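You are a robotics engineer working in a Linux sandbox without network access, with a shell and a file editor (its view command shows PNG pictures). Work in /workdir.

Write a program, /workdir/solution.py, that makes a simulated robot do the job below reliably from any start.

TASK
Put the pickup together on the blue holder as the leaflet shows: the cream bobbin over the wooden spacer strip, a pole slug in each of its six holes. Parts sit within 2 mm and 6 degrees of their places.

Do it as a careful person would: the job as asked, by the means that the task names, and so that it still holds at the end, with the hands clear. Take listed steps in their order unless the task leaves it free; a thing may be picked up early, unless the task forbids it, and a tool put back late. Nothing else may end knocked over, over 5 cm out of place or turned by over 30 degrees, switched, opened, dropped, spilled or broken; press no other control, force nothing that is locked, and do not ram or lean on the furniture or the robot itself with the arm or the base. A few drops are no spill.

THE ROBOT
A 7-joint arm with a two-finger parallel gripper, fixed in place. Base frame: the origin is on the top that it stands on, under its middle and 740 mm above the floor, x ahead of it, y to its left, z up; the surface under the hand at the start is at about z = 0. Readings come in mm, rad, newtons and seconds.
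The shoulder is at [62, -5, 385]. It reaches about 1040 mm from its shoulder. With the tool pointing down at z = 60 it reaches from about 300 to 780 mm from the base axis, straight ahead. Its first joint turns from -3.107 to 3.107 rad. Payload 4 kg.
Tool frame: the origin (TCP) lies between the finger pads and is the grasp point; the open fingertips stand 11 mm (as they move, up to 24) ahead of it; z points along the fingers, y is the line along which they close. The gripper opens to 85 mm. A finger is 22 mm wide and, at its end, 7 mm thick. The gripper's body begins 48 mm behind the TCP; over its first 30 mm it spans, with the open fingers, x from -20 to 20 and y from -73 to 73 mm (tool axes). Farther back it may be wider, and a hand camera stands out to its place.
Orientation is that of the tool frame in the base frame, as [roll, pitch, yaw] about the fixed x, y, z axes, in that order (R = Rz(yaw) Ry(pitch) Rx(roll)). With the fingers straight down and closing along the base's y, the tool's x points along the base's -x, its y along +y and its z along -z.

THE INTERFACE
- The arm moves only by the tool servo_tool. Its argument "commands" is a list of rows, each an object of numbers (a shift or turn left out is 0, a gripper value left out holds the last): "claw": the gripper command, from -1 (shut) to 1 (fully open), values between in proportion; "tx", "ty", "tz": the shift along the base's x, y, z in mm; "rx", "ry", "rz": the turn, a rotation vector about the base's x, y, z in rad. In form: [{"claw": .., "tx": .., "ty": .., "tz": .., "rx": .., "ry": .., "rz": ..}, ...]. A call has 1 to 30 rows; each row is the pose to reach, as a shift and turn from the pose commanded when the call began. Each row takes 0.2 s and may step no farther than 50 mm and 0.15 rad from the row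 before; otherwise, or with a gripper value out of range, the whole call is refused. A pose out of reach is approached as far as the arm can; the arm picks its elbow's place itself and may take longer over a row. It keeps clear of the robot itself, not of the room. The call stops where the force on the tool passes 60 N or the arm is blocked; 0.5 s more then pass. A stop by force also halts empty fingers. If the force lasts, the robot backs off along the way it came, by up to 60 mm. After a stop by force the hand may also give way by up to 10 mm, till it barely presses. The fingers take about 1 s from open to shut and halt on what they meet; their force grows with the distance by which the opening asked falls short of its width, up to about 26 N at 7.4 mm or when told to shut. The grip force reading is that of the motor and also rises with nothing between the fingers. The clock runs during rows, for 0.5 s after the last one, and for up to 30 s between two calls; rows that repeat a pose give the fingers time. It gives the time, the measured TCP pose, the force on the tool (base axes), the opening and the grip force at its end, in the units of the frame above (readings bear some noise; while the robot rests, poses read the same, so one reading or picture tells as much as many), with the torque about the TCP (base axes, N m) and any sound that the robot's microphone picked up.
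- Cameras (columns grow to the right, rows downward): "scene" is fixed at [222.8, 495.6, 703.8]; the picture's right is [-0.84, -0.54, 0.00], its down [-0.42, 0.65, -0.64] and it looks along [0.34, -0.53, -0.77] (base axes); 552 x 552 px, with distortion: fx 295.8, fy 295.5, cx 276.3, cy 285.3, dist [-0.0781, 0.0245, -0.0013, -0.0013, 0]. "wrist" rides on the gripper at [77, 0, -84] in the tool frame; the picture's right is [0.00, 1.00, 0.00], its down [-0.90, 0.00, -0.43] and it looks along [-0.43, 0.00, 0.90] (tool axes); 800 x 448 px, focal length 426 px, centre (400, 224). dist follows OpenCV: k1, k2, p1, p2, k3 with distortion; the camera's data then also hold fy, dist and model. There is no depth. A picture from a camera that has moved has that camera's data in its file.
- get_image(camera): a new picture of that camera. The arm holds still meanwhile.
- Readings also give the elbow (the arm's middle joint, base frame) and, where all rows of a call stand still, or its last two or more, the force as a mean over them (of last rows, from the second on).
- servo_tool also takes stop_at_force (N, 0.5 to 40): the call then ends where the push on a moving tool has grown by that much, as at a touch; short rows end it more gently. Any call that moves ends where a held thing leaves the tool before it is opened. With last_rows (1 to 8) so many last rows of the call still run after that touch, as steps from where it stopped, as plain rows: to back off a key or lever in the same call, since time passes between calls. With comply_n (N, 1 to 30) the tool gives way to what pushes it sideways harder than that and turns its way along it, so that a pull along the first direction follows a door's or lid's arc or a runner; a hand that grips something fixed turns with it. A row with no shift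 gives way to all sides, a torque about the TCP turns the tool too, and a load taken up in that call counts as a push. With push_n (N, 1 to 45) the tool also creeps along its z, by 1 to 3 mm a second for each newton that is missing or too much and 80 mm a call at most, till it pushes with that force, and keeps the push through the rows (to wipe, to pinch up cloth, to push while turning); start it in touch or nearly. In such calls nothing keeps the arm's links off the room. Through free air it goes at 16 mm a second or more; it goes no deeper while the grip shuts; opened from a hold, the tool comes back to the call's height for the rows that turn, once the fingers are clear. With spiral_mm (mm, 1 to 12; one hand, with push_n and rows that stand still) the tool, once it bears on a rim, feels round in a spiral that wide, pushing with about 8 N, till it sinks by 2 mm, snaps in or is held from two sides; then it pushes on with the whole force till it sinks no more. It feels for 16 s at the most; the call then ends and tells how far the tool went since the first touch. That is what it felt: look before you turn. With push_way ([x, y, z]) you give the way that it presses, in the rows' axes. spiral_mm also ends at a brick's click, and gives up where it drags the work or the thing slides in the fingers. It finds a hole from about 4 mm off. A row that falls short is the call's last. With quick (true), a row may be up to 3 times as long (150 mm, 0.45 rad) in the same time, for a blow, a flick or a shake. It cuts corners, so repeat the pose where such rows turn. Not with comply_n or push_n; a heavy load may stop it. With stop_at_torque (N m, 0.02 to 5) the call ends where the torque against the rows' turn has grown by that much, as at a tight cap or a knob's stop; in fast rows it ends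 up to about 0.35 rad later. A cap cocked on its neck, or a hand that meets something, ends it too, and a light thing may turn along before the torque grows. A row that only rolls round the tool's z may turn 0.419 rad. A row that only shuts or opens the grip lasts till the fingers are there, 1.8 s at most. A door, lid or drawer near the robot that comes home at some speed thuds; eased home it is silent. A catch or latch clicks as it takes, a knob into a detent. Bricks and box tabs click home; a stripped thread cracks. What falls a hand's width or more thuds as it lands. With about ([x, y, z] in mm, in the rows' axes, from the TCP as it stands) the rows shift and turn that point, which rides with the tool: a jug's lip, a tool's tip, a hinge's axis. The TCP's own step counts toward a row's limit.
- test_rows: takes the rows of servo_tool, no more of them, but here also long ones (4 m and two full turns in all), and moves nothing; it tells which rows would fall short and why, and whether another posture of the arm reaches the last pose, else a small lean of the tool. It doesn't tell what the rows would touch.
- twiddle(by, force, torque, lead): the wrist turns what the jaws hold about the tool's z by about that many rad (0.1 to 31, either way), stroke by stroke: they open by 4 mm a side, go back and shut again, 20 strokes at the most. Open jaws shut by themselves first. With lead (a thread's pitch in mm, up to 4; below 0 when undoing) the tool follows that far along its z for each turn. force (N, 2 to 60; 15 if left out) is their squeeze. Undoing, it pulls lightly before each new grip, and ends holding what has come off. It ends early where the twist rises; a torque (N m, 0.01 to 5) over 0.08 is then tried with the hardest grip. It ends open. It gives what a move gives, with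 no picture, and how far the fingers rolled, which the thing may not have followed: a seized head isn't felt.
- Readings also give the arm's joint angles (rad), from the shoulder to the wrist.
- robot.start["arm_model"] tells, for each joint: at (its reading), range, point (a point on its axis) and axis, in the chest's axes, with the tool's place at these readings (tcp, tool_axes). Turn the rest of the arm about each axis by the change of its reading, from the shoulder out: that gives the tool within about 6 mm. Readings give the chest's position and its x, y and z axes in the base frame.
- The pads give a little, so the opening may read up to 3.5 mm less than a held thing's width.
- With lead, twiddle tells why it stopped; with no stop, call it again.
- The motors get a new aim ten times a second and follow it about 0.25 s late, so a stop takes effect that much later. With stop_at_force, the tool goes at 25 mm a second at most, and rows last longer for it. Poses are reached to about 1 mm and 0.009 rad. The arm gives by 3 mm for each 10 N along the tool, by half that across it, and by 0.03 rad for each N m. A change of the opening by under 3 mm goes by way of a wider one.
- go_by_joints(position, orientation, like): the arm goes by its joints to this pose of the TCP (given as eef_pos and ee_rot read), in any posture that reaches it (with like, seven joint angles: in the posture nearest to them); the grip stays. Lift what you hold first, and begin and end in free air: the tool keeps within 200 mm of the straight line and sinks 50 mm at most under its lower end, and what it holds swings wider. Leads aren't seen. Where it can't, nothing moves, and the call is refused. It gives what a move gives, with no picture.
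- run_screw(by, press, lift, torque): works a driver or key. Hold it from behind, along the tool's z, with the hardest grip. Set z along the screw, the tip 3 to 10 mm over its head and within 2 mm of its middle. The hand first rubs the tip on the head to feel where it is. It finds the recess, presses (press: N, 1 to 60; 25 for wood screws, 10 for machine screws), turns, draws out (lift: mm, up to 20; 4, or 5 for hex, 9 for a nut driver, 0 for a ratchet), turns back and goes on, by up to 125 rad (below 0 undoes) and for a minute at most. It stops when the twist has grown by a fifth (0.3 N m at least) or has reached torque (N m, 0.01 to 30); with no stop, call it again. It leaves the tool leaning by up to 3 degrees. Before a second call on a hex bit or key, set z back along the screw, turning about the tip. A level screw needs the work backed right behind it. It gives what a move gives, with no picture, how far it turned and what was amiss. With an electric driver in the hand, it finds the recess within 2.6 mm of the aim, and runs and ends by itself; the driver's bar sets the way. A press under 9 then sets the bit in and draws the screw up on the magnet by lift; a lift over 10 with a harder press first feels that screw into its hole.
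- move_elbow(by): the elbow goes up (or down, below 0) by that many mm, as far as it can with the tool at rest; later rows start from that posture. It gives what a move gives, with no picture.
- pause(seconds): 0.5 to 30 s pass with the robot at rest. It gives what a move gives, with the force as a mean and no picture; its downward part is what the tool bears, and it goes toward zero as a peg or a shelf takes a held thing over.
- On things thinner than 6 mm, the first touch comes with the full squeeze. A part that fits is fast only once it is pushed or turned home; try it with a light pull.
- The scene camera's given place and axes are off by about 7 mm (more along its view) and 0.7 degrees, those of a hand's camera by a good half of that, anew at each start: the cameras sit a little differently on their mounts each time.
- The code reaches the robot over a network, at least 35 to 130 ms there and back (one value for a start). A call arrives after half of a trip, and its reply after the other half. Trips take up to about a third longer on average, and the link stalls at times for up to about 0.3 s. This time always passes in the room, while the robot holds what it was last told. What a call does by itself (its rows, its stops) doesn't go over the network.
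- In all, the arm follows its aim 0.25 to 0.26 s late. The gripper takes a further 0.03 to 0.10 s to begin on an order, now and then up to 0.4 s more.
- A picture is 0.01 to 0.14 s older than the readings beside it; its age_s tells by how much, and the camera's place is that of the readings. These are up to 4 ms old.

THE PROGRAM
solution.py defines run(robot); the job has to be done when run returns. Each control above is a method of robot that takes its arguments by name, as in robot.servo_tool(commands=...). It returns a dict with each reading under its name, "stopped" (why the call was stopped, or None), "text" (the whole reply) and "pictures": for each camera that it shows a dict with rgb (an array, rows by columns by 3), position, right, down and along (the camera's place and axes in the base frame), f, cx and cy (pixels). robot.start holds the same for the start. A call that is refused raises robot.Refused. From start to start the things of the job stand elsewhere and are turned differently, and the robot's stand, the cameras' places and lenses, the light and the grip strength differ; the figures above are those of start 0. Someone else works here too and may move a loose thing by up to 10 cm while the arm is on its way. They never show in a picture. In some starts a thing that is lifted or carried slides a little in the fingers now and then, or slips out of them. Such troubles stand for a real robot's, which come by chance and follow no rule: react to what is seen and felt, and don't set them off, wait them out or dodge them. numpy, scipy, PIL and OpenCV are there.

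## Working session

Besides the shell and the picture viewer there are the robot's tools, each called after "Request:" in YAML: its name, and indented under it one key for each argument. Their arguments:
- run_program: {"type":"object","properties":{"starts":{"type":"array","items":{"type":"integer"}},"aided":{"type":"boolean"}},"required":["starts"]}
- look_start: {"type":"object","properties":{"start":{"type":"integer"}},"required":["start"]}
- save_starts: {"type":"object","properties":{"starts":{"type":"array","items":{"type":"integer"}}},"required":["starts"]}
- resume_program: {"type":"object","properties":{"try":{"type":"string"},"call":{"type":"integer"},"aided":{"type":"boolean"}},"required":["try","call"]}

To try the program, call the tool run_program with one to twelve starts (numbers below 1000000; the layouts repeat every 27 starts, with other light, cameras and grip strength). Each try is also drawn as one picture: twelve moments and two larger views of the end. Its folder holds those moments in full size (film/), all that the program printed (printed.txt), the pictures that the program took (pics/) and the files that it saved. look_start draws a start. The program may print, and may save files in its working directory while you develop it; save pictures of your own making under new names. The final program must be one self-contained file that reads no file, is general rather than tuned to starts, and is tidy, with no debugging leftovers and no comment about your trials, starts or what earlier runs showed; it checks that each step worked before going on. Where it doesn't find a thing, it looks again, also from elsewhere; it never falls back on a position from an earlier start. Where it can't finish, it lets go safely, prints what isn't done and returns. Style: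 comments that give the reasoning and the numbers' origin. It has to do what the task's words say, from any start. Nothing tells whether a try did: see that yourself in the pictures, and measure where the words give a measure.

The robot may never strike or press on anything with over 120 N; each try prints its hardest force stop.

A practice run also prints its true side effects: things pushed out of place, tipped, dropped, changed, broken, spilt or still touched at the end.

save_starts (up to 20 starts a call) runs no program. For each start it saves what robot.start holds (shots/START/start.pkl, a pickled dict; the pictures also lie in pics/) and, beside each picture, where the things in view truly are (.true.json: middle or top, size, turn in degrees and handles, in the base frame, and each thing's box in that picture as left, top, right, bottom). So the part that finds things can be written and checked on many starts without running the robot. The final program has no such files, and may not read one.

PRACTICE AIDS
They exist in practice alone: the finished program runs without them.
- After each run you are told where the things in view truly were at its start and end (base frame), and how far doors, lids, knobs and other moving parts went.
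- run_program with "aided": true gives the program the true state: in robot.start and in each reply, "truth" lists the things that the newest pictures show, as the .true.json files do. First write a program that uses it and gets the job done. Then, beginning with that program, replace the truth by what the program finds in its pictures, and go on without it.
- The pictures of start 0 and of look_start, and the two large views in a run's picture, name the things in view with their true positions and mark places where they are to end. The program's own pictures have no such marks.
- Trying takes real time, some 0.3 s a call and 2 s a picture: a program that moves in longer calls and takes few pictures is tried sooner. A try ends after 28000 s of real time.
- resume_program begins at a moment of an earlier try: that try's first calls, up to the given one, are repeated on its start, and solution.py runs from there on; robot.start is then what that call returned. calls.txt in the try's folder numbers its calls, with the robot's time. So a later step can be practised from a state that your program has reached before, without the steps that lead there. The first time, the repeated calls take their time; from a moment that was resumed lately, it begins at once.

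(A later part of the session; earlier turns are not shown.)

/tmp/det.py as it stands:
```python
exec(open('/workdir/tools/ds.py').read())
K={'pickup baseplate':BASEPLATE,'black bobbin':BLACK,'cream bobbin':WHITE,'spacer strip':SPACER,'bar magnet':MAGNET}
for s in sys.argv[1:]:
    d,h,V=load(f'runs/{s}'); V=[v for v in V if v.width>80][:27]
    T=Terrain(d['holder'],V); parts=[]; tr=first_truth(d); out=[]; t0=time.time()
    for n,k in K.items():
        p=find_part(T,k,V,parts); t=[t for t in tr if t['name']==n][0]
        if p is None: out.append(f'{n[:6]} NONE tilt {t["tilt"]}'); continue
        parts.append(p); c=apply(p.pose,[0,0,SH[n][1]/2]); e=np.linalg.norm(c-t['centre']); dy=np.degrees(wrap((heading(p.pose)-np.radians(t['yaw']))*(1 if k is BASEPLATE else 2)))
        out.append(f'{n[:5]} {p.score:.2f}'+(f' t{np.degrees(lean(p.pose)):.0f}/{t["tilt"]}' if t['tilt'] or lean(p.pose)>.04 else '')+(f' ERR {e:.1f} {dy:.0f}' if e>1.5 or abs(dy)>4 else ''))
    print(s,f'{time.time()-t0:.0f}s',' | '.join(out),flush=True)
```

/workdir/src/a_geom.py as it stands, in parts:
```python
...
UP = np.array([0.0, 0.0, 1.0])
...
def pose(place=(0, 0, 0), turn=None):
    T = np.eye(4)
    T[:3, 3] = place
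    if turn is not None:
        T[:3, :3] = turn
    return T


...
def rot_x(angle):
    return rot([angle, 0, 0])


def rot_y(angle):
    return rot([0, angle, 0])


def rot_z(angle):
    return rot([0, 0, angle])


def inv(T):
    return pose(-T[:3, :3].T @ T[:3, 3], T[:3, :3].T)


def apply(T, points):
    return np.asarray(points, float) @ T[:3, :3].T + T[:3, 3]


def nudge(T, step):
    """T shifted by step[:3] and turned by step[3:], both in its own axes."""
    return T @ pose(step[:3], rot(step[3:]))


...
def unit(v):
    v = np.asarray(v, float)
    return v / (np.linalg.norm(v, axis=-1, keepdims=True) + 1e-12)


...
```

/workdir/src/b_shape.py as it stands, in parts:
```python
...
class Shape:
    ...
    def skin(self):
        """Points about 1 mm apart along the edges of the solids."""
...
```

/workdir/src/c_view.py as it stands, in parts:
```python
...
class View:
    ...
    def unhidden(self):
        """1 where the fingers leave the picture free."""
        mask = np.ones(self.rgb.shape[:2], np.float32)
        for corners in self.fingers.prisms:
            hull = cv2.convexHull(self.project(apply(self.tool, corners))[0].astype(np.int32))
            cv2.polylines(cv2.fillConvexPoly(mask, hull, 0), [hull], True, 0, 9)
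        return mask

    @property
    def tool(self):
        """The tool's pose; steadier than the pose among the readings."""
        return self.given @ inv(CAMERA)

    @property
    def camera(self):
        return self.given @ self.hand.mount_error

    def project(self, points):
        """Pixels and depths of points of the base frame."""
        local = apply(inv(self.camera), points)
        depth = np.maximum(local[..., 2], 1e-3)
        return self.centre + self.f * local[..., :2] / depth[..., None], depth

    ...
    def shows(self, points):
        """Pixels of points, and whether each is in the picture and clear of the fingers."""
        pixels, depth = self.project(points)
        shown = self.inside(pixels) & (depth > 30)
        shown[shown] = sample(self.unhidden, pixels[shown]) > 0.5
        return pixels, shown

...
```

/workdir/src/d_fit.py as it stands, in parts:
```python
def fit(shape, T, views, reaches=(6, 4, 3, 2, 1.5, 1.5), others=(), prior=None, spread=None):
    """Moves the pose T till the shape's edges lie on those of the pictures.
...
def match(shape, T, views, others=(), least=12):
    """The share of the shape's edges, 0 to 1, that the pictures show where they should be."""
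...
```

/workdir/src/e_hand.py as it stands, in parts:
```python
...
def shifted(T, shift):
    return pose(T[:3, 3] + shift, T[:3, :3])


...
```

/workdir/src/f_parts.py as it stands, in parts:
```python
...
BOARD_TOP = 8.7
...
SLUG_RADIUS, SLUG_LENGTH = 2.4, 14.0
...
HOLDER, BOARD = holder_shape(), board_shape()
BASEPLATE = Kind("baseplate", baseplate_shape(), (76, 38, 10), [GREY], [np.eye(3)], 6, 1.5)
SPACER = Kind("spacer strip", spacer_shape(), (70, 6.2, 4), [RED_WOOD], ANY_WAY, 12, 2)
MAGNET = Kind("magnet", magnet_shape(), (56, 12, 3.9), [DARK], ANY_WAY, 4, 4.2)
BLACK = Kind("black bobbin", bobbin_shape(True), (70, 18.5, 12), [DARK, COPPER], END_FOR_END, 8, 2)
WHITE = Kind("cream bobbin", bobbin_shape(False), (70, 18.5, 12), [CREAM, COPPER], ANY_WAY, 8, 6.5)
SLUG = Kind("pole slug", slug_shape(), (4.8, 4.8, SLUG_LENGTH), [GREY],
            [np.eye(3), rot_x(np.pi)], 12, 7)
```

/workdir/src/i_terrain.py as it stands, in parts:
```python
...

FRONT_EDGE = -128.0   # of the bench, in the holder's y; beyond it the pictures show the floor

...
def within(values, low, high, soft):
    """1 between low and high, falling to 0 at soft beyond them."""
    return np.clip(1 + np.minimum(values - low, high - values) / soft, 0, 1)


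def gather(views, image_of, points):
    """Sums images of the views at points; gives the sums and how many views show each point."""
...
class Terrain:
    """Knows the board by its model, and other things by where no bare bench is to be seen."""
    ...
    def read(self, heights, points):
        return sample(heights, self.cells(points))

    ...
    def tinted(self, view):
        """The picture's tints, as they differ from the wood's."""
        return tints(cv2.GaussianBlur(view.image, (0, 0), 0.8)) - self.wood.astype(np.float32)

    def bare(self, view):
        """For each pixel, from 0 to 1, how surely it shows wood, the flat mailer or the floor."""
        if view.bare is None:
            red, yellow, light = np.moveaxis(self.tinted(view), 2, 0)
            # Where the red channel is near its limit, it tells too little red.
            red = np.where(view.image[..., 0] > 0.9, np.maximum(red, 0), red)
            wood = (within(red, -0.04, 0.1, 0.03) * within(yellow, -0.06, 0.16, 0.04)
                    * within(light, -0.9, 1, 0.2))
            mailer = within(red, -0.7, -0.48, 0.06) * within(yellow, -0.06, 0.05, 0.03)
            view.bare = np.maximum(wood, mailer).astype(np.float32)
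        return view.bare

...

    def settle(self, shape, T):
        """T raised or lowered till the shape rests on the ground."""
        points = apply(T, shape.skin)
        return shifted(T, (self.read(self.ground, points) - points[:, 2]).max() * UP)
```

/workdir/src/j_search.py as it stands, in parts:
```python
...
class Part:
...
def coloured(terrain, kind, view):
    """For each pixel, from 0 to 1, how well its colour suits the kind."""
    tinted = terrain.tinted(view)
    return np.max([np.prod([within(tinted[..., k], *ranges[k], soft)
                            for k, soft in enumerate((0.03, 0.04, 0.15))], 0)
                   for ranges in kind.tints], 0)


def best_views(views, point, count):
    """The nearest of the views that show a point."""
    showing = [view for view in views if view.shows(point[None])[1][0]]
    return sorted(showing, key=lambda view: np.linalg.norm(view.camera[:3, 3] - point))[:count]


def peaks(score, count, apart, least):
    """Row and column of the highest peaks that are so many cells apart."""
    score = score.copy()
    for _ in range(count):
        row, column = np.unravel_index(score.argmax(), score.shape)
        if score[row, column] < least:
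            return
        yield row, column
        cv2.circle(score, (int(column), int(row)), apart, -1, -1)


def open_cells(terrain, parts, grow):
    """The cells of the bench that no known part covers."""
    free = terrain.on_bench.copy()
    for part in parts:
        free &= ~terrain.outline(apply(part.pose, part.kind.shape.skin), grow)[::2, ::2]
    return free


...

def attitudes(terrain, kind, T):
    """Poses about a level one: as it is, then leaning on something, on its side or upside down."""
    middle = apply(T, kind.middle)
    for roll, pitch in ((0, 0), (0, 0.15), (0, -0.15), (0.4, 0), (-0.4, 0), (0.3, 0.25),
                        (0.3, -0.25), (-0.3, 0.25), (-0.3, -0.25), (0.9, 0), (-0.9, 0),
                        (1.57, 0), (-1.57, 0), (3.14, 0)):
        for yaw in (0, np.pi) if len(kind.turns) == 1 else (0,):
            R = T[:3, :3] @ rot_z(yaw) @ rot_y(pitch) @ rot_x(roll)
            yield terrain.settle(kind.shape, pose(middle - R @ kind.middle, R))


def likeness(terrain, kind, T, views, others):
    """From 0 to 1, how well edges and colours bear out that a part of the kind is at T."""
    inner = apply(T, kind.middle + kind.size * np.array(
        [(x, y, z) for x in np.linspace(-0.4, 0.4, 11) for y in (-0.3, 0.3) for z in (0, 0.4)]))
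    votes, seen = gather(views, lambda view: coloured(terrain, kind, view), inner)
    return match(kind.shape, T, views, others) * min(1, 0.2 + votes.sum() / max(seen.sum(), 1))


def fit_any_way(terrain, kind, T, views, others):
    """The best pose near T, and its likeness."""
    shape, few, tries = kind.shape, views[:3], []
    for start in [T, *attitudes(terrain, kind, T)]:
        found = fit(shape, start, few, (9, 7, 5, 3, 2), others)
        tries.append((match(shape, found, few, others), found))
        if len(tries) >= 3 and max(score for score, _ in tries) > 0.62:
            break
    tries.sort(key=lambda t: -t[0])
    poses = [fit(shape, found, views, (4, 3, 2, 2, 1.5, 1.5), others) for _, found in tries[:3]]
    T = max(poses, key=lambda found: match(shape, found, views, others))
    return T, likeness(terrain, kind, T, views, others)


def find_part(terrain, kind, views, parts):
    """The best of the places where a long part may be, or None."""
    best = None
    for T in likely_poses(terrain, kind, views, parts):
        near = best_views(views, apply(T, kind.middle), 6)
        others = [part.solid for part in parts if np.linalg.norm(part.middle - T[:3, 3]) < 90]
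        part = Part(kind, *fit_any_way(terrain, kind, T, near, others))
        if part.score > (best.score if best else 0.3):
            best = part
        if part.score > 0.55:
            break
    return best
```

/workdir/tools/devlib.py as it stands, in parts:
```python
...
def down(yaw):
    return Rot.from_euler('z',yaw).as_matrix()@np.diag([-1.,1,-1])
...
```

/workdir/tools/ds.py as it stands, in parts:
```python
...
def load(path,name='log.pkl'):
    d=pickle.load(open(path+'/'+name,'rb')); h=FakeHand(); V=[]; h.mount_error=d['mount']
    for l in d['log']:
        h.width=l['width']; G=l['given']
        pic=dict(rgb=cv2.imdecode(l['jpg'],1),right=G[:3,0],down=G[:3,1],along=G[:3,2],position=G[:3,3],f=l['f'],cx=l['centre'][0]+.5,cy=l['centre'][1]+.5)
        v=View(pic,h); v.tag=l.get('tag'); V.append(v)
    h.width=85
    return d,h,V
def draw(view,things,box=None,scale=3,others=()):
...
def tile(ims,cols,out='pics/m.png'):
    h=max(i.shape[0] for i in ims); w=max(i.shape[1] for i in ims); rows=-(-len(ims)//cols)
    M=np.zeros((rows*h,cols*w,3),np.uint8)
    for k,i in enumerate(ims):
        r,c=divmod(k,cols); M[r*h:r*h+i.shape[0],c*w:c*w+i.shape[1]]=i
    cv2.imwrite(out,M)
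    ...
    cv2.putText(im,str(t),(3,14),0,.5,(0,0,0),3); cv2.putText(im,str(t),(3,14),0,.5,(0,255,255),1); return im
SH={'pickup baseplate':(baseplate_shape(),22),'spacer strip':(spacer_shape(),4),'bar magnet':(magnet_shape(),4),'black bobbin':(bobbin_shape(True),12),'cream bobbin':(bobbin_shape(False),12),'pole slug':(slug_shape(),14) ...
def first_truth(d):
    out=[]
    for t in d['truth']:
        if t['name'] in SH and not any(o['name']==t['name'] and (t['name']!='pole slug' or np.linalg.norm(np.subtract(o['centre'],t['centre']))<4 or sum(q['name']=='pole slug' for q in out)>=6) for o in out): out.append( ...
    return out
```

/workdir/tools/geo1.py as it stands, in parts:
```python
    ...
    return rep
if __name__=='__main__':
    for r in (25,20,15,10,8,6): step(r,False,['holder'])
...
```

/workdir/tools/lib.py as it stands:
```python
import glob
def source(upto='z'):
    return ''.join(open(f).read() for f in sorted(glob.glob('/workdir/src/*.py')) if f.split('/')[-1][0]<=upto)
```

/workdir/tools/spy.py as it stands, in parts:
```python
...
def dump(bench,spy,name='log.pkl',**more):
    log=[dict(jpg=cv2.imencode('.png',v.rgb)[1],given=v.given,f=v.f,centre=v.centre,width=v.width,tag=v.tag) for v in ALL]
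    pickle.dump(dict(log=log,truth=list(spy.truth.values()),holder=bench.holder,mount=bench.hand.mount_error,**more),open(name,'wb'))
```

View /workdir/pics/m.png

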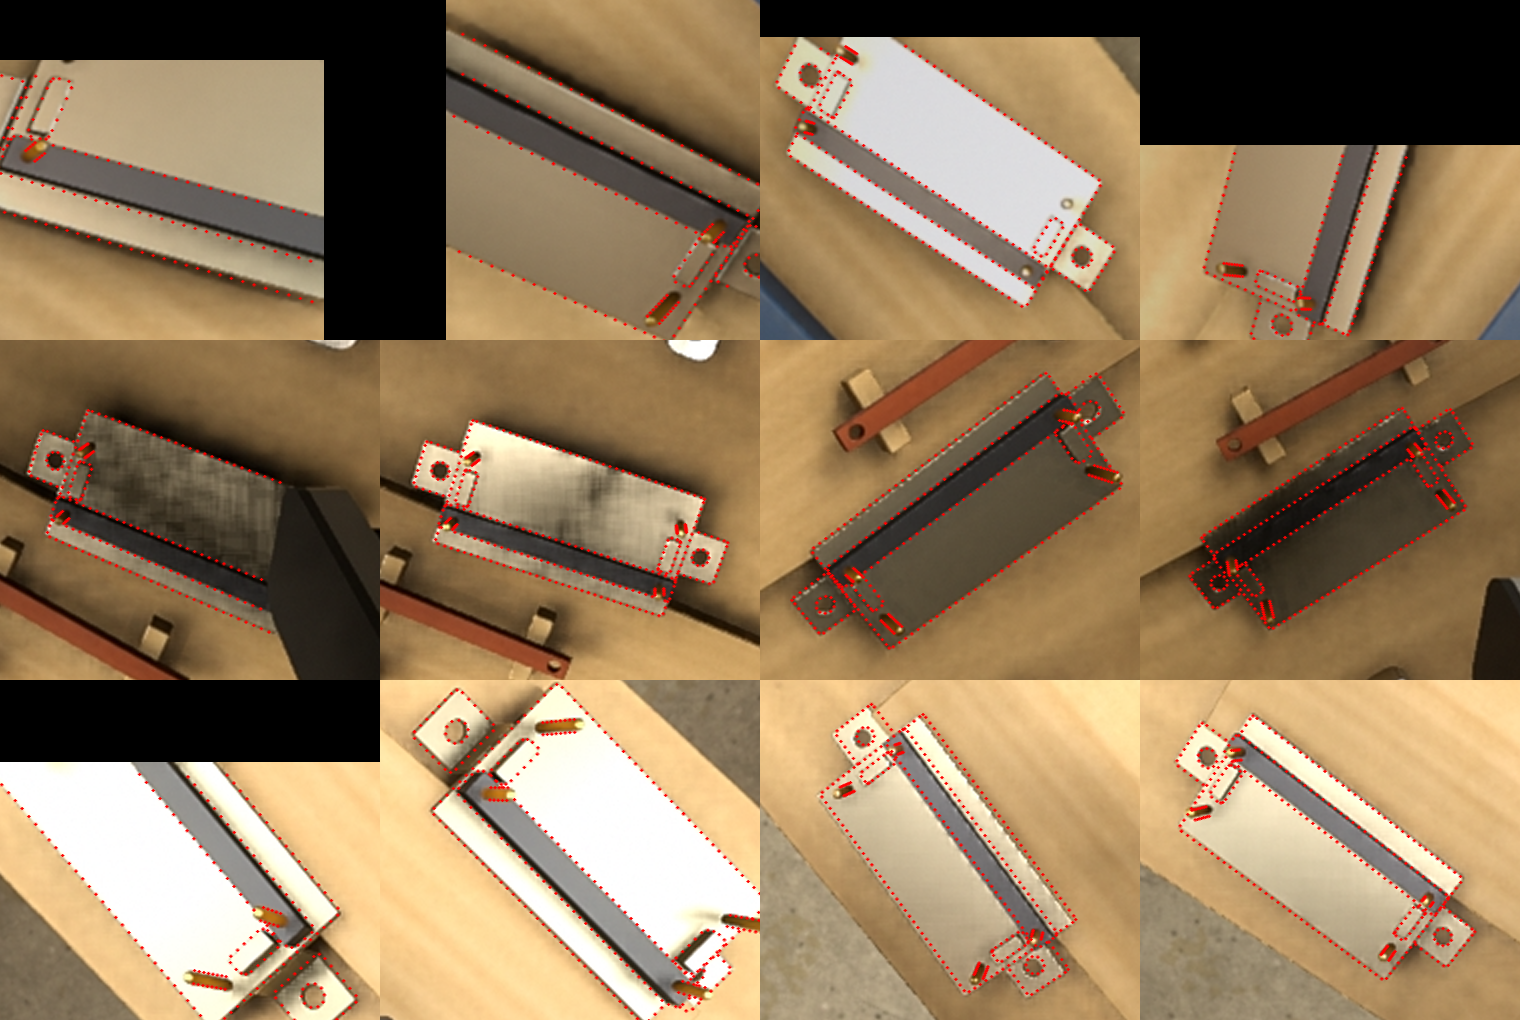

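```bash
cd /workdir; python3 - <<'EOF'
p='/workdir/src/j_search.py'; s=open(p).read()
a=s.index('def best_views'); b=s.index('def peaks')
s=s[:a]+'''def best_views(views, kind, T, count):
    """The views that show a part at T whole and near, from as many sides as may be."""
    middle, points, chosen = apply(T, kind.middle), apply(T, kind.shape.skin[::9]), []
    merits = {view: view.shows(points)[1].mean() ** 2 / np.linalg.norm(view.eye - middle)
              for view in views}
    while len(chosen) < count and max(merits.values(), default=0) > 0:
        chosen.append(max(merits, key=merits.get))
        del merits[chosen[-1]]
        for view in merits:
            apart = np.linalg.norm(unit(view.eye - middle) - unit(chosen[-1].eye - middle))
            merits[view] *= min(1, 0.5 + apart)
    return chosen


'''+s[b:]
a=s.index('def attitudes'); b=s.index('def likeness')
s=s[:a]+'''def attitudes(terrain, kind, T):
    """Poses about a level one: as it is, then leaning on something, on its side or upside down."""
    middle = apply(T, kind.middle)
    for roll, pitch in ((0, 0), (0, 0.15), (0, -0.15), (0.45, 0), (-0.45, 0), (0.9, 0), (-0.9, 0),
                        (1.57, 0), (-1.57, 0), (3.14, 0)):
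        for yaw in (0, np.pi) if len(kind.turns) == 1 else (0,):
            R = T[:3, :3] @ rot_z(yaw) @ rot_y(pitch) @ rot_x(roll)
            start = pose(middle - R @ kind.middle, R)
            # By an edge, it isn't known yet whether the part lies on the upper or lower level.
            points = apply(start, kind.shape.skin)
            ground = terrain.read(terrain.ground, points)
            low, high = ground.min() - points[:, 2].min(), (ground - points[:, 2]).max()
            for rise in (low, high) if high - low > 3 else (high,):
                yield shifted(start, rise * UP)


'''+s[b:]
a=s.index('def fit_any_way'); b=s.index('def find_part')
s=s[:a]+'''def best_fit(shape, starts, views, reaches, others, spread=None):
    """Fits from each start; gives (match, pose) of each, the best first."""
    poses = [fit(shape, start, views, reaches, others, spread=spread) for start in starts]
    return sorted(((match(shape, T, views, others), T) for T in poses), key=lambda f: -f[0])


def polish(shape, T, views, others):
    """A fit can catch on a neighbouring edge; starts a little aside get it out of that."""
    steps = np.diag([3, 2.5, 2.5, 0.2, 0.06, 0.06])
    score, T = best_fit(shape, [T], views, (4, 3, 2, 2, 1.5, 1.5), others)[0]
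    for _ in range(3):
        starts = [nudge(T, sign * step) for step in steps for sign in (1, -1)]
        better, found = best_fit(shape, starts, views, (4, 3, 2, 1.5), others)[0]
        if better < score + 0.02:
            break
        score, T = best_fit(shape, [found], views, (1.5, 1.5), others)[0]
    return T


def fit_any_way(terrain, kind, T, views, others):
    """The best pose near T, however the part may lie."""
    shape, tries = kind.shape, []
    for start in attitudes(terrain, kind, T):
        start = fit(shape, start, views[:3], (9, 7, 5), others,
                    spread=[10, 10, 2, 0.005, 0.005, 0.5])
        tries += best_fit(shape, [start], views[:3], (5, 3, 2), others)
        if len(tries) >= 4 and max(score for score, _ in tries) > 0.62:
            break
    starts = [found for _, found in sorted(tries, key=lambda t: -t[0])[:3]]
    score, T = best_fit(shape, starts, views, (4, 3, 2, 1.5), others)[0]
    return polish(shape, T, views[:4], others) if score > 0.25 else T


'''+s[b:]
s=s.replace('''        near = best_views(views, apply(T, kind.middle), 6)
''','''        near = best_views(views, kind, T, 5)
''').replace('''        part = Part(kind, *fit_any_way(terrain, kind, T, near, others))
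''','''        T = fit_any_way(terrain, kind, T, near, others)
        part = Part(kind, T, likeness(terrain, kind, T, near, others))
''')
open(p,'w').write(s)
p='/workdir/src/c_view.py'; s=open(p).read()
s=s.replace('''    def project(self, points):''','''    @property
    def eye(self):
        return self.camera[:3, 3]

    def project(self, points):''')
open(p,'w').write(s)
EOF
python3 /tmp/det.py 021_start5 021_start22 021_start23 021_start0 > /tmp/a.txt & python3 /tmp/det.py 014_start3 013_start12 013_start1 013_start4; wait; cat /tmp/a.txt
```

```text
014_start3 10s picku 0.64 | black 0.69 | cream 0.79 | space 0.63 | bar m 0.77 t10/0
013_start12 9s picku 0.75 t6/6 | black 0.74 | cream 0.73 | space 0.63 t5/0 | bar m 0.87 t5/0
013_start1 21s picku 0.40 t3/3 | black 0.69 | cream 0.69 t12/12 | space 0.67 ERR 1.6 -0 | bar m 0.71 t3/0
013_start4 11s picku 0.66 t4/3 | black 0.74 t3/3 | cream 0.77 t3/0 | space 0.75 | bar m 0.73 t12/10
021_start5 11s picku 0.67 | black 0.67 | cream 0.75 | space 0.67 t8/0 | bar m 0.68 t7/0
021_start22 10s picku 0.67 | black 0.72 t11/11 | cream 0.75 | space 0.80 | bar m 0.78 t3/180
021_start23 10s picku 0.67 t6/6 | black 0.66 | cream 0.79 | space 0.79 | bar m 0.86 t9/0
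021_start0 11s picku 0.68 t6/6 | black 0.72 | cream 0.80 | space 0.72 | bar m 0.83 t7/0
```

```bash
cd /workdir; cat >> src/j_search.py <<'EOF'


def slug_poses(foot):
    """A slug over a point of the ground: standing, and lying in any of eight directions."""
    lying = [rot_z(k * np.pi / 8) @ rot_y(np.pi / 2) for k in range(8)]
    return [pose(foot)], [pose(foot + SLUG_RADIUS * UP - R @ SLUG.middle, R) for R in lying]


def fit_slug(starts, views, others):
    """A slug either stands or lies on something level; only the mailer's 2 mm aren't known."""
    standing = abs(starts[0][2, 2]) > 0.7
    spread = [5, 5, 1, 0.002, 0.002, 0.002] if standing else [1, 5, 5, 0.5, 0.002, 0.002]
    _, T = best_fit(SLUG.shape, starts, views, (5, 4, 3, 2), others, spread)[0]
    return best_fit(SLUG.shape, [T], views, (2, 1.5, 1.5), others, spread)[0]


def find_slugs(terrain, views, parts):
    """All that look like slugs, the likeliest first. Their sides mirror the wood, but the top
    of a standing one and the back of a lying one are grey."""
    grey = {view: coloured(terrain, SLUG, view) for view in views}
    free, found = open_cells(terrain, parts, 2), []
    for lying, height in enumerate((SLUG_LENGTH, 1.6 * SLUG_RADIUS)):
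        votes, seen = gather(views, grey.get, terrain.grid + height * UP)
        votes = votes / np.maximum(seen, 1.5)
        spot = cv2.GaussianBlur(votes, (0, 0), 0.8) - cv2.blur(votes, (9, 9))
        for row, column in peaks(spot * free, 25, 3, 0.08):
            starts = slug_poses(terrain.grid[row, column])[lying]
            near = best_views(views, SLUG, starts[0], 5)
            others = [part.solid for part in parts
                      if np.linalg.norm(part.middle - starts[0][:3, 3]) < 60]
            score, T = fit_slug(starts, near, others)
            found.append(Part(SLUG, T, score))
            found[-1].spot = spot[row, column]
    slugs = []
    for part in sorted(found, key=lambda part: -part.score):
        if part.score > 0.25 and all(np.linalg.norm(part.middle - s.middle) > 6 for s in slugs):
            slugs.append(part)
    return slugs
EOF
cat > /tmp/det2.py <<'EOF'
exec(open('/workdir/tools/ds.py').read())
K={'pickup baseplate':BASEPLATE,'black bobbin':BLACK,'cream bobbin':WHITE,'spacer strip':SPACER,'bar magnet':MAGNET}
def long_parts(s,T,V):
    f=f'runs/{s}/parts.pkl'
    if not os.path.exists(f):
        parts=[]
        for k in K.values(): parts+=[p for p in [find_part(T,k,V,parts)] if p]
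        pickle.dump([(p.kind.name,p.pose,p.score) for p in parts],open(f,'wb'))
    return [Part([k for k in K.values() if k.name==n][0],P,sc) for n,P,sc in pickle.load(open(f,'rb'))]
if __name__=='__main__':
  for s in sys.argv[1:]:
    d,h,V=load(f'runs/{s}'); V=[v for v in V if v.width>80][:27]
    T=Terrain(d['holder'],V); parts=long_parts(s,T,V); tr=[t for t in first_truth(d) if 'slug' in t['name']]; t0=time.time()
    S=find_slugs(T,V,parts); out=[]; hit=set()
    for p in S[:11]:
        e=[np.linalg.norm(p.middle-t['centre']) for t in tr]; j=int(np.argmin(e)); L='L' if abs(p.pose[2,2])<.7 else ''
        if e[j]<3: hit.add(j); out.append(f'+{L}{p.score:.2f}/{p.spot:.2f}')
        else: out.append(f'X{L}{p.score:.2f}/{p.spot:.2f}{apply(inv(d["holder"]),p.middle).round().astype(int).tolist()}'.replace(' ',''))
    print(s,f'{time.time()-t0:.0f}s',' '.join(out),'MISSED',[(apply(inv(d['holder']),t['centre']).round(),t['tilt']) for j,t in enumerate(tr) if j not in hit],flush=True)
EOF
python3 /tmp/det2.py 021_start5 021_start22 021_start23 021_start0 > /tmp/a.txt & python3 /tmp/det2.py 014_start3 013_start12 013_start1 013_start4; wait; cat /tmp/a.txt
```

```text
014_start3 5s XL0.64/0.40[77,232,-6] +0.64/0.41 XL0.64/0.39[86,233,-5] +0.63/0.53 +0.62/0.46 +0.59/0.44 +0.58/0.44 XL0.57/0.37[58,231,-5] +0.51/0.47 XL0.45/0.34[-339,-80,-4] X0.45/0.37[70,231,-1] MISSED []
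013_start12 5s +0.74/0.62 +0.72/0.46 +0.71/0.41 +0.65/0.44 +L0.62/0.49 +0.60/0.43 XL0.47/0.33[-289,-93,-7] XL0.45/0.46[141,221,-5] X0.43/0.39[-118,227,-1] X0.43/0.41[-118,214,-2] XL0.43/0.31[-118,206,-5] MISSED []
013_start1 4s +0.62/0.35 +0.56/0.47 +0.53/0.40 +0.51/0.37 +0.50/0.50 +0.50/0.44 XL0.46/0.40[-324,298,-6] XL0.44/0.35[93,239,-8] XL0.43/0.32[74,237,-7] X0.40/0.38[-316,289,-2] XL0.39/0.36[-336,-91,-6] MISSED []
013_start4 4s +0.70/0.50 +0.69/0.43 +0.66/0.45 +0.61/0.40 +0.55/0.46 XL0.46/0.36[-294,-94,-4] XL0.45/0.41[-304,-94,-4] XL0.43/0.46[-250,92,-8] XL0.42/0.38[-256,319,-7] X0.41/0.37[75,232,0] XL0.39/0.33[-278,-93,-3] MISSED [(array([99., 97., -7.]), 90)]
021_start5 5s +0.62/0.41 +0.60/0.54 +0.59/0.56 +0.58/0.45 +0.56/0.43 +0.55/0.45 XL0.48/0.47[57,230,-6] XL0.45/0.40[71,231,-5] XL0.44/0.32[55,246,-7] XL0.43/0.31[88,232,-7] XL0.39/0.33[51,230,-8] MISSED []
021_start22 4s +0.76/0.49 +0.73/0.42 +0.70/0.40 X0.65/0.41[-318,284,-2] +0.64/0.35 XL0.61/0.41[-321,288,-6] +0.59/0.34 +0.58/0.36 XL0.57/0.40[-314,282,-6] XL0.54/0.34[72,231,-7] XL0.50/0.42[78,232,-7] MISSED []
021_start23 4s XL0.78/0.35[-320,307,-6] XL0.77/0.36[-327,318,-6] +L0.71/0.59 X0.70/0.35[-316,301,-1] +0.69/0.44 +0.66/0.43 +0.66/0.43 +0.64/0.53 X0.48/0.39[78,231,0] X0.46/0.39[88,231,0] X0.46/0.35[58,230,0] MISSED [(array([  -2., -126.,   -1.]), 0)]
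021_start0 4s +0.63/0.49 +0.61/0.46 +0.60/0.41 +0.58/0.53 +0.57/0.38 +0.56/0.45 X0.56/0.37[-321,309,-2] XL0.48/0.31[58,230,-6] X0.42/0.43[-109,238,-1] XL0.40/0.32[-310,-112,-7] XL0.40/0.37[-239,-106,-7] MISSED []
```

```bash
cd /workdir; cat > /tmp/t.py <<'EOF'
exec(open('/workdir/tools/ds.py').read())
ims=[]
for s,tilt in (('013_start4',1),('021_start23',0),('021_start23',1)):
    d,h,V=load(f'runs/{s}'); V=[v for v in V if v.width>80][:27]
    T=Terrain(d['holder'],V); t=[t for t in first_truth(d) if 'slug' in t['name'] and (t['tilt']>45 if tilt else apply(inv(d['holder']),t['centre'])[1]<-125)][0]
    print(t)
    P=pose(np.array(t['centre'])-[0,0,7])
    near=best_views(V,SLUG,P,8)
    for v in near:
        ims.append(draw(v,[],(v.project(t['centre'])[0],(46,46)),4))
    ims+=[ims[-1]*0]*(8-len(near))
tile(ims,8)
EOF
python3 /tmp/t.py
```

```text
{'name': 'pole slug', 'centre': [332.0, 90.0, 2.0], 'size': [5.0, 5.0, 14.0], 'yaw': 138.0, 'tilt': 90, 'foot_top_z': [-1.0, 5.0]}
{'name': 'pole slug', 'centre': [702.0, 35.0, 7.0], 'size': [5.0, 5.0, 14.0], 'yaw': -155.0, 'tilt': 0, 'foot_top_z': [0.0, 14.0]}
{'name': 'pole slug', 'centre': [632.0, 74.0, 2.0], 'size': [5.0, 5.0, 14.0], 'yaw': -77.0, 'tilt': 90, 'foot_top_z': [-1.0, 6.0]}
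```

View /workdir/pics/m.png

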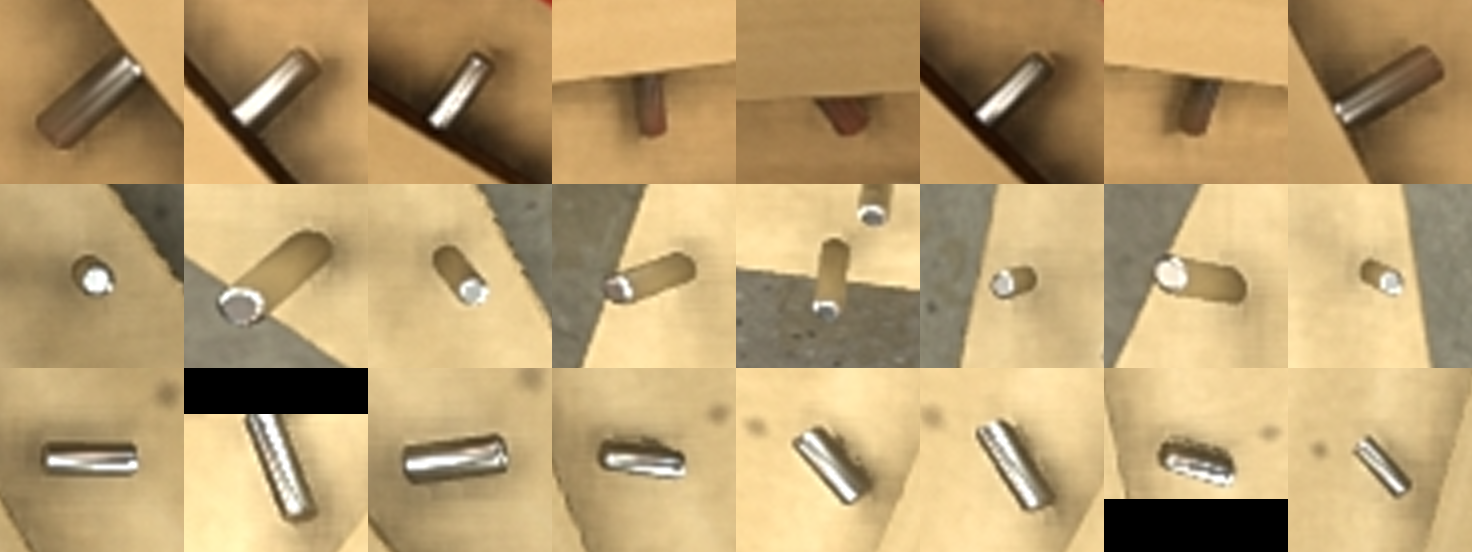

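```bash
cd /workdir; python3 - <<'EOF'
p='/workdir/src/j_search.py'; s=open(p).read()
a=s.index('def find_slugs')
s=s[:a]+'''def find_slugs(terrain, views, parts):
    """All that look like slugs, the likeliest first. Their sides mirror what is about, but the
    top of a standing one is grey, and so is a streak along the back of a lying one."""
    grey = {view: coloured(terrain, SLUG, view) * terrain.over_bench(view) for view in views}
    odd = {view: np.maximum(grey[view], 0.6 - terrain.bare(view)) * terrain.over_bench(view)
           for view in views}
    # The print on the boxes has grey spots too.
    free = open_cells(terrain, parts, 2) & ~ndimage.binary_erosion(
        terrain.clutter[::2, ::2] > terrain.grid[..., 2] + 8, np.ones((5, 5)), border_value=1)
    found = []
    for lying, (images, height) in enumerate(((grey, SLUG_LENGTH), (odd, 1.6 * SLUG_RADIUS))):
        votes, seen = gather(views, images.get, terrain.grid + height * UP)
        votes = votes / np.maximum(seen, 1.5)
        spot = cv2.GaussianBlur(votes, (0, 0), 0.8) - cv2.blur(votes, (9, 9))
        for row, column in peaks(spot * free, 30, 3, 0.08):
            starts = slug_poses(terrain.grid[row, column])[lying]
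            near = best_views(views, SLUG, starts[0], 5)
            score, T = fit_slug(starts, near, terrain.around(starts[0], parts))
            found.append(Part(SLUG, T, score * min(1, 0.5 + 1.5 * spot[row, column])))
            found[-1].spot = spot[row, column]
    slugs = []
    for part in sorted(found, key=lambda part: -part.score):
        if part.score > 0.25 and all(np.linalg.norm(part.middle - s.middle) > 6 for s in slugs):
            slugs.append(part)
    return slugs
'''
s=s.replace('''        others = [part.solid for part in parts if np.linalg.norm(part.middle - T[:3, 3]) < 90]
''','''        others = terrain.around(T, parts)
''').replace('''    tinted = terrain.tinted(view)
    return np.max([np.prod([within(tinted[..., k], *ranges[k], soft)
                            for k, soft in enumerate((0.03, 0.04, 0.15))], 0)
                   for ranges in kind.tints], 0)''','''    tinted = terrain.tinted(view)
    return np.max([np.prod([within(tinted[..., k], *ranges[k], soft)
                            for k, soft in enumerate((0.03, 0.04, 0.15))], 0)
                   for ranges in kind.tints], 0) * terrain.over_bench(view)''')
s=s.replace("grey = {view: coloured(terrain, SLUG, view) * terrain.over_bench(view) for view in views}","grey = {view: coloured(terrain, SLUG, view) for view in views}")
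open(p,'w').write(s)
p='/workdir/src/i_terrain.py'; s=open(p).read()
s=s.replace("FRONT_EDGE = -128.0 ","FRONT_EDGE = -134.0 ")
s=s.replace('''    def bare(self, view):''','''    def over_bench(self, view):
        """False for the pixels that look past the bench's front edge."""
        edge = apply(self.holder, [(x, FRONT_EDGE + 1, -BOARD_TOP) for x in (0, 100)])
        normal = np.cross(*(edge - view.eye)) @ view.camera[:3, :3]
        rows, columns = np.ogrid[:view.size[1], :view.size[0]]
        return (normal[0] * (columns - view.centre[0]) + normal[1] * (rows - view.centre[1])
                + normal[2] * view.f > 0)

    def around(self, T, parts):
        """The things that may hide something at T."""
        return [(BOARD, self.holder), (HOLDER, self.holder)] + [
            part.solid for part in parts if np.linalg.norm(part.middle - T[:3, 3]) < 90]

    def bare(self, view):''')
s=s.replace("view.bare = np.maximum(wood, mailer).astype(np.float32)","view.bare = np.max([wood, mailer, ~self.over_bench(view)], 0).astype(np.float32)")
s=s.replace('''    def settle(self, shape, T):
        """T raised or lowered till the shape rests on the ground."""
        points = apply(T, shape.skin)
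        return shifted(T, (self.read(self.ground, points) - points[:, 2]).max() * UP)
''','').rstrip()+'\n'
open(p,'w').write(s)
EOF
cat > /tmp/t.py <<'EOF'
exec(open('/workdir/tools/ds.py').read())
ims=[]
for s in ('021_start5','021_start23','013_start1','013_start4'):
    d,h,V=load(f'runs/{s}'); V=[v for v in V if v.width>80][:27]
    T=Terrain(d['holder'],V); v=V[-3]
    ims.append(cv2.resize((v.rgb[...,::-1]*(0.5+0.5*T.over_bench(v)[...,None])).astype(np.uint8),None,fx=.5,fy=.5))
tile(ims,4)
EOF
python3 /tmp/t.py; python3 /tmp/det2.py 021_start5 021_start22 021_start23 021_start0 > /tmp/a.txt & python3 /tmp/det2.py 014_start3 013_start12 013_start1 013_start4; wait; cat /tmp/a.txt
```

```text
014_start3 1s  MISSED [(array([20., 95., -2.]), 0), (array([-61.,  56.,   7.]), 0), (array([142.,   8.,   7.]), 0), (array([  -3., -126.,   -2.]), 0), (array([  65., -113.,   -2.]), 0), (array([239., -39.,  -2.]), 0)]
013_start12 2s  MISSED [(array([118., -85.,   7.]), 0), (array([  18., -106.,   -7.]), 90), (array([156.,  49.,   7.]), 0), (array([10., 99., -2.]), 0), (array([  50., -115.,   -2.]), 0), (array([-231., -113.,   -2.]), 0)]
013_start1 2s  MISSED [(array([-198.,   73.,    7.]), 0), (array([-27., 107.,  -2.]), 0), (array([-120.,   96.,   -2.]), 0), (array([109., -95.,  -2.]), 0), (array([11., 48.,  7.]), 0), (array([283.,  31.,  -2.]), 0)]
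013_start4 1s  MISSED [(array([269., -67.,  -2.]), 0), (array([ -99., -111.,   -2.]), 0), (array([99., 97., -7.]), 90), (array([-120.,  -31.,    7.]), 0), (array([ 26., -77.,   7.]), 0), (array([ 108., -116.,   -2.]), 0)]
021_start5 1s  MISSED [(array([ 37., -82.,   7.]), 0), (array([-222.,   90.,   -2.]), 0), (array([200.,  31.,   7.]), 0), (array([-176., -101.,   -2.]), 0), (array([254., -90.,  -2.]), 0), (array([262., -24.,  -2.]), 0)]
021_start22 1s  MISSED [(array([-132.,  116.,   -2.]), 0), (array([  89., -111.,   -2.]), 0), (array([-69., 129.,  -2.]), 0), (array([  0., 135.,  -2.]), 0), (array([-67., -81.,   7.]), 0), (array([224.,  -9.,  -2.]), 0)]
021_start23 1s  MISSED [(array([  -2., -126.,   -1.]), 0), (array([   4., -103.,   -1.]), 0), (array([  75., -104.,   -6.]), 90), (array([-223.,   96.,   -1.]), 0), (array([ 38., -98.,  -1.]), 0), (array([-53., -78.,   8.]), 0)]
021_start0 2s  MISSED [(array([  5., 134.,  -2.]), 0), (array([-84., 162.,  -2.]), 0), (array([203., -22.,   7.]), 0), (array([149., -76.,   7.]), 0), (array([ 45., -65.,   7.]), 0), (array([-93., -47.,   7.]), 0)]
```

View /workdir/pics/m.png

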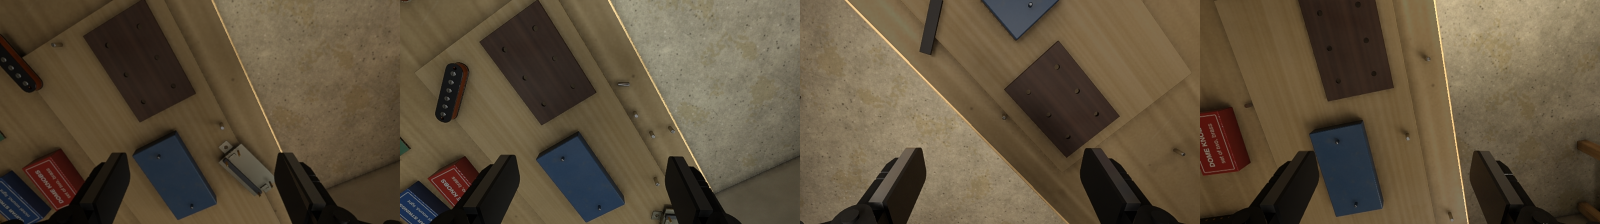

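```bash
cd /workdir; sed -i 's/for x in (0, 100)\])/for x in (100, 0)])/' src/i_terrain.py; python3 /tmp/det2.py 021_start5 021_start22 021_start23 021_start0 > /tmp/a.txt & python3 /tmp/det2.py 014_start3 013_start12 013_start1 013_start4; wait; cat /tmp/a.txt
```

```text
014_start3 7s +0.64/0.36 +0.63/0.53 +0.62/0.46 +0.59/0.44 +0.58/0.44 +0.55/0.47 XL0.46/0.30[-22,316,-7] XL0.44/0.38[-57,316,-7] XL0.39/0.33[-118,187,-3] XL0.39/0.36[-271,-72,-7] XL0.39/0.52[142,220,-6] MISSED []
013_start12 8s +0.74/0.62 +0.72/0.46 +0.71/0.41 +0.65/0.44 +L0.64/0.50 +0.60/0.43 XL0.47/0.33[-288,-93,-7] XL0.45/0.49[141,221,-5] X0.43/0.39[-118,227,-1] X0.43/0.41[-118,214,-2] XL0.42/0.34[-305,-98,-6] MISSED []
013_start1 7s +0.62/0.35 +0.56/0.47 +0.54/0.37 +0.53/0.40 +0.51/0.50 +0.50/0.44 X0.40/0.38[-316,289,-2] XL0.39/0.33[-336,-91,-6] XL0.37/0.45[145,221,-7] XL0.36/0.35[-329,-93,-8] XL0.36/0.45[-243,88,-5] MISSED []
013_start4 8s +0.70/0.50 +0.69/0.43 +0.66/0.45 +0.61/0.40 +L0.58/0.31 +0.55/0.46 X0.43/0.31[-288,-93,-1] X0.41/0.39[-295,-94,-1] XL0.38/0.34[-241,-85,-6] XL0.35/0.50[203,245,-7] X0.34/0.27[-336,-95,-1] MISSED []
021_start5 8s +0.62/0.41 +0.60/0.54 +0.59/0.56 +0.58/0.45 +0.56/0.43 +0.55/0.45 XL0.37/0.31[-291,75,-6] XL0.36/0.31[-302,-107,-7] X0.36/0.37[-302,-112,-2] X0.36/0.41[-109,163,-2] X0.35/0.35[-119,237,-2] MISSED []
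021_start22 8s +0.76/0.49 +0.73/0.42 +0.70/0.40 X0.65/0.41[-318,284,-2] +0.64/0.35 +0.59/0.34 +0.58/0.36 XL0.54/0.31[-18,320,-6] XL0.43/0.34[-247,-99,-7] XL0.41/0.29[-57,315,-6] XL0.40/0.32[51,282,-6] MISSED []
021_start23 8s X0.73/0.37[-320,307,-1] +L0.71/0.59 X0.70/0.35[-316,301,-1] +0.69/0.44 +0.69/0.43 X0.66/0.27[-324,313,-1] +0.66/0.43 +0.64/0.53 +0.58/0.29 XL0.45/0.40[-57,316,-7] XL0.43/0.29[-283,-108,-7] MISSED []
021_start0 7s +0.66/0.49 +0.61/0.46 +0.60/0.41 +0.58/0.53 +0.57/0.38 +0.56/0.45 X0.56/0.37[-321,309,-2] XL0.49/0.30[-23,315,-7] X0.42/0.43[-109,238,-1] XL0.40/0.36[-239,-106,-7] X0.39/0.27[103,204,-1] MISSED []
```

```bash
cd /workdir; python3 - <<'EOF'
p='/workdir/src/j_search.py'; s=open(p).read()
s=s.replace('''def fit_slug(starts, views, others):
    """A slug either stands or lies on something level; only the mailer's 2 mm aren't known."""
''','''def fit_slug(terrain, starts, views, others):
    """A slug either stands or lies on something level; only the mailer's 2 mm aren't known."""
''').replace('''    return best_fit(SLUG.shape, [T], views, (2, 1.5, 1.5), others, spread)[0]
''','''    score, T = best_fit(SLUG.shape, [T], views, (2, 1.5, 1.5), others, spread)[0]
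    # The screws and holes of other things look much alike, but have no bare ground round them.
    ring = apply(T, SLUG.middle) + [rot_z(angle) @ [10, 0, 0] for angle in np.arange(12) * 0.52]
    ring[:, 2] = terrain.read(terrain.ground, ring)
    bare, seen = gather(views, terrain.bare, ring)
    bare = np.where(ring[:, 2] > terrain.holder[2, 3] + 1, 1, bare / np.maximum(seen, 2))
    return Part(SLUG, T, score * min(1, 0.3 + 1.5 * bare.mean()))
''').replace('''            score, T = fit_slug(starts, near, terrain.around(starts[0], parts))
            found.append(Part(SLUG, T, score * min(1, 0.5 + 1.5 * spot[row, column])))
''','''            found.append(fit_slug(terrain, starts, near, terrain.around(starts[0], parts)))
            found[-1].score *= min(1, 0.5 + 1.5 * spot[row, column])
''').replace("votes = votes / np.maximum(seen, 1.5)\n        spot","votes = votes / np.maximum(seen, 2)\n        spot")
open(p,'w').write(s)
EOF
python3 /tmp/det2.py 021_start5 021_start22 021_start23 021_start0 > /tmp/a.txt & python3 /tmp/det2.py 014_start3 013_start12 013_start1 013_start4; wait; cat /tmp/a.txt
```

```text
014_start3 7s +0.64/0.36 +0.63/0.53 +0.62/0.46 +0.59/0.44 +0.58/0.44 +0.55/0.47 XL0.46/0.30[-22,316,-7] XL0.44/0.38[-57,316,-7] XL0.39/0.36[-271,-72,-7] XL0.39/0.52[142,220,-6] XL0.38/0.33[-118,187,-3] MISSED []
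013_start12 8s +0.74/0.62 +0.72/0.46 +0.71/0.41 +0.65/0.44 +L0.64/0.50 +0.60/0.43 XL0.47/0.33[-288,-93,-7] XL0.45/0.49[141,221,-5] X0.43/0.39[-118,227,-1] X0.43/0.41[-118,214,-2] X0.41/0.37[-117,205,-1] MISSED []
013_start1 7s +0.62/0.35 +0.56/0.47 +0.54/0.37 +0.53/0.40 +0.51/0.50 +0.50/0.44 XL0.37/0.45[145,221,-7] XL0.36/0.45[-243,88,-5] XL0.33/0.36[-255,-90,-5] XL0.32/0.35[-329,-93,-8] XL0.31/0.34[-260,-95,-5] MISSED []
013_start4 8s +0.70/0.50 +0.69/0.43 +0.66/0.45 +0.61/0.40 +L0.58/0.31 +0.55/0.46 XL0.38/0.34[-241,-85,-6] XL0.35/0.50[203,245,-7] XL0.33/0.33[-242,-78,-5] XL0.32/0.29[-256,95,-6] X0.32/0.36[-119,236,0] MISSED []
021_start5 8s +0.62/0.41 +0.60/0.54 +0.59/0.56 +0.58/0.45 +0.56/0.43 +0.55/0.45 XL0.37/0.31[-291,75,-6] X0.36/0.37[-302,-112,-2] X0.35/0.35[-119,237,-2] XL0.35/0.52[141,217,-6] XL0.34/0.31[-302,-107,-7] MISSED []
021_start22 7s +0.76/0.49 +0.73/0.42 +0.70/0.40 +0.64/0.35 +0.59/0.34 +0.58/0.36 XL0.50/0.30[-18,320,-6] XL0.41/0.29[-57,315,-6] XL0.40/0.34[-247,-99,-7] XL0.40/0.49[141,221,-6] X0.38/0.43[-119,237,0] MISSED []
021_start23 8s +L0.71/0.59 +0.69/0.44 +0.69/0.43 +0.66/0.43 +0.64/0.53 +0.58/0.29 XL0.45/0.41[-57,316,-7] XL0.43/0.29[-283,-108,-7] XL0.43/0.44[-278,73,-6] XL0.42/0.34[-287,-113,-6] XL0.38/0.29[101,204,-7] MISSED []
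021_start0 8s +0.66/0.49 +0.61/0.46 +0.60/0.41 +0.58/0.53 +0.57/0.38 +0.56/0.45 XL0.49/0.29[-23,315,-7] X0.42/0.43[-109,238,-1] XL0.40/0.36[-239,-106,-7] X0.39/0.27[103,204,-1] X0.38/0.27[30,201,-1] MISSED []
```

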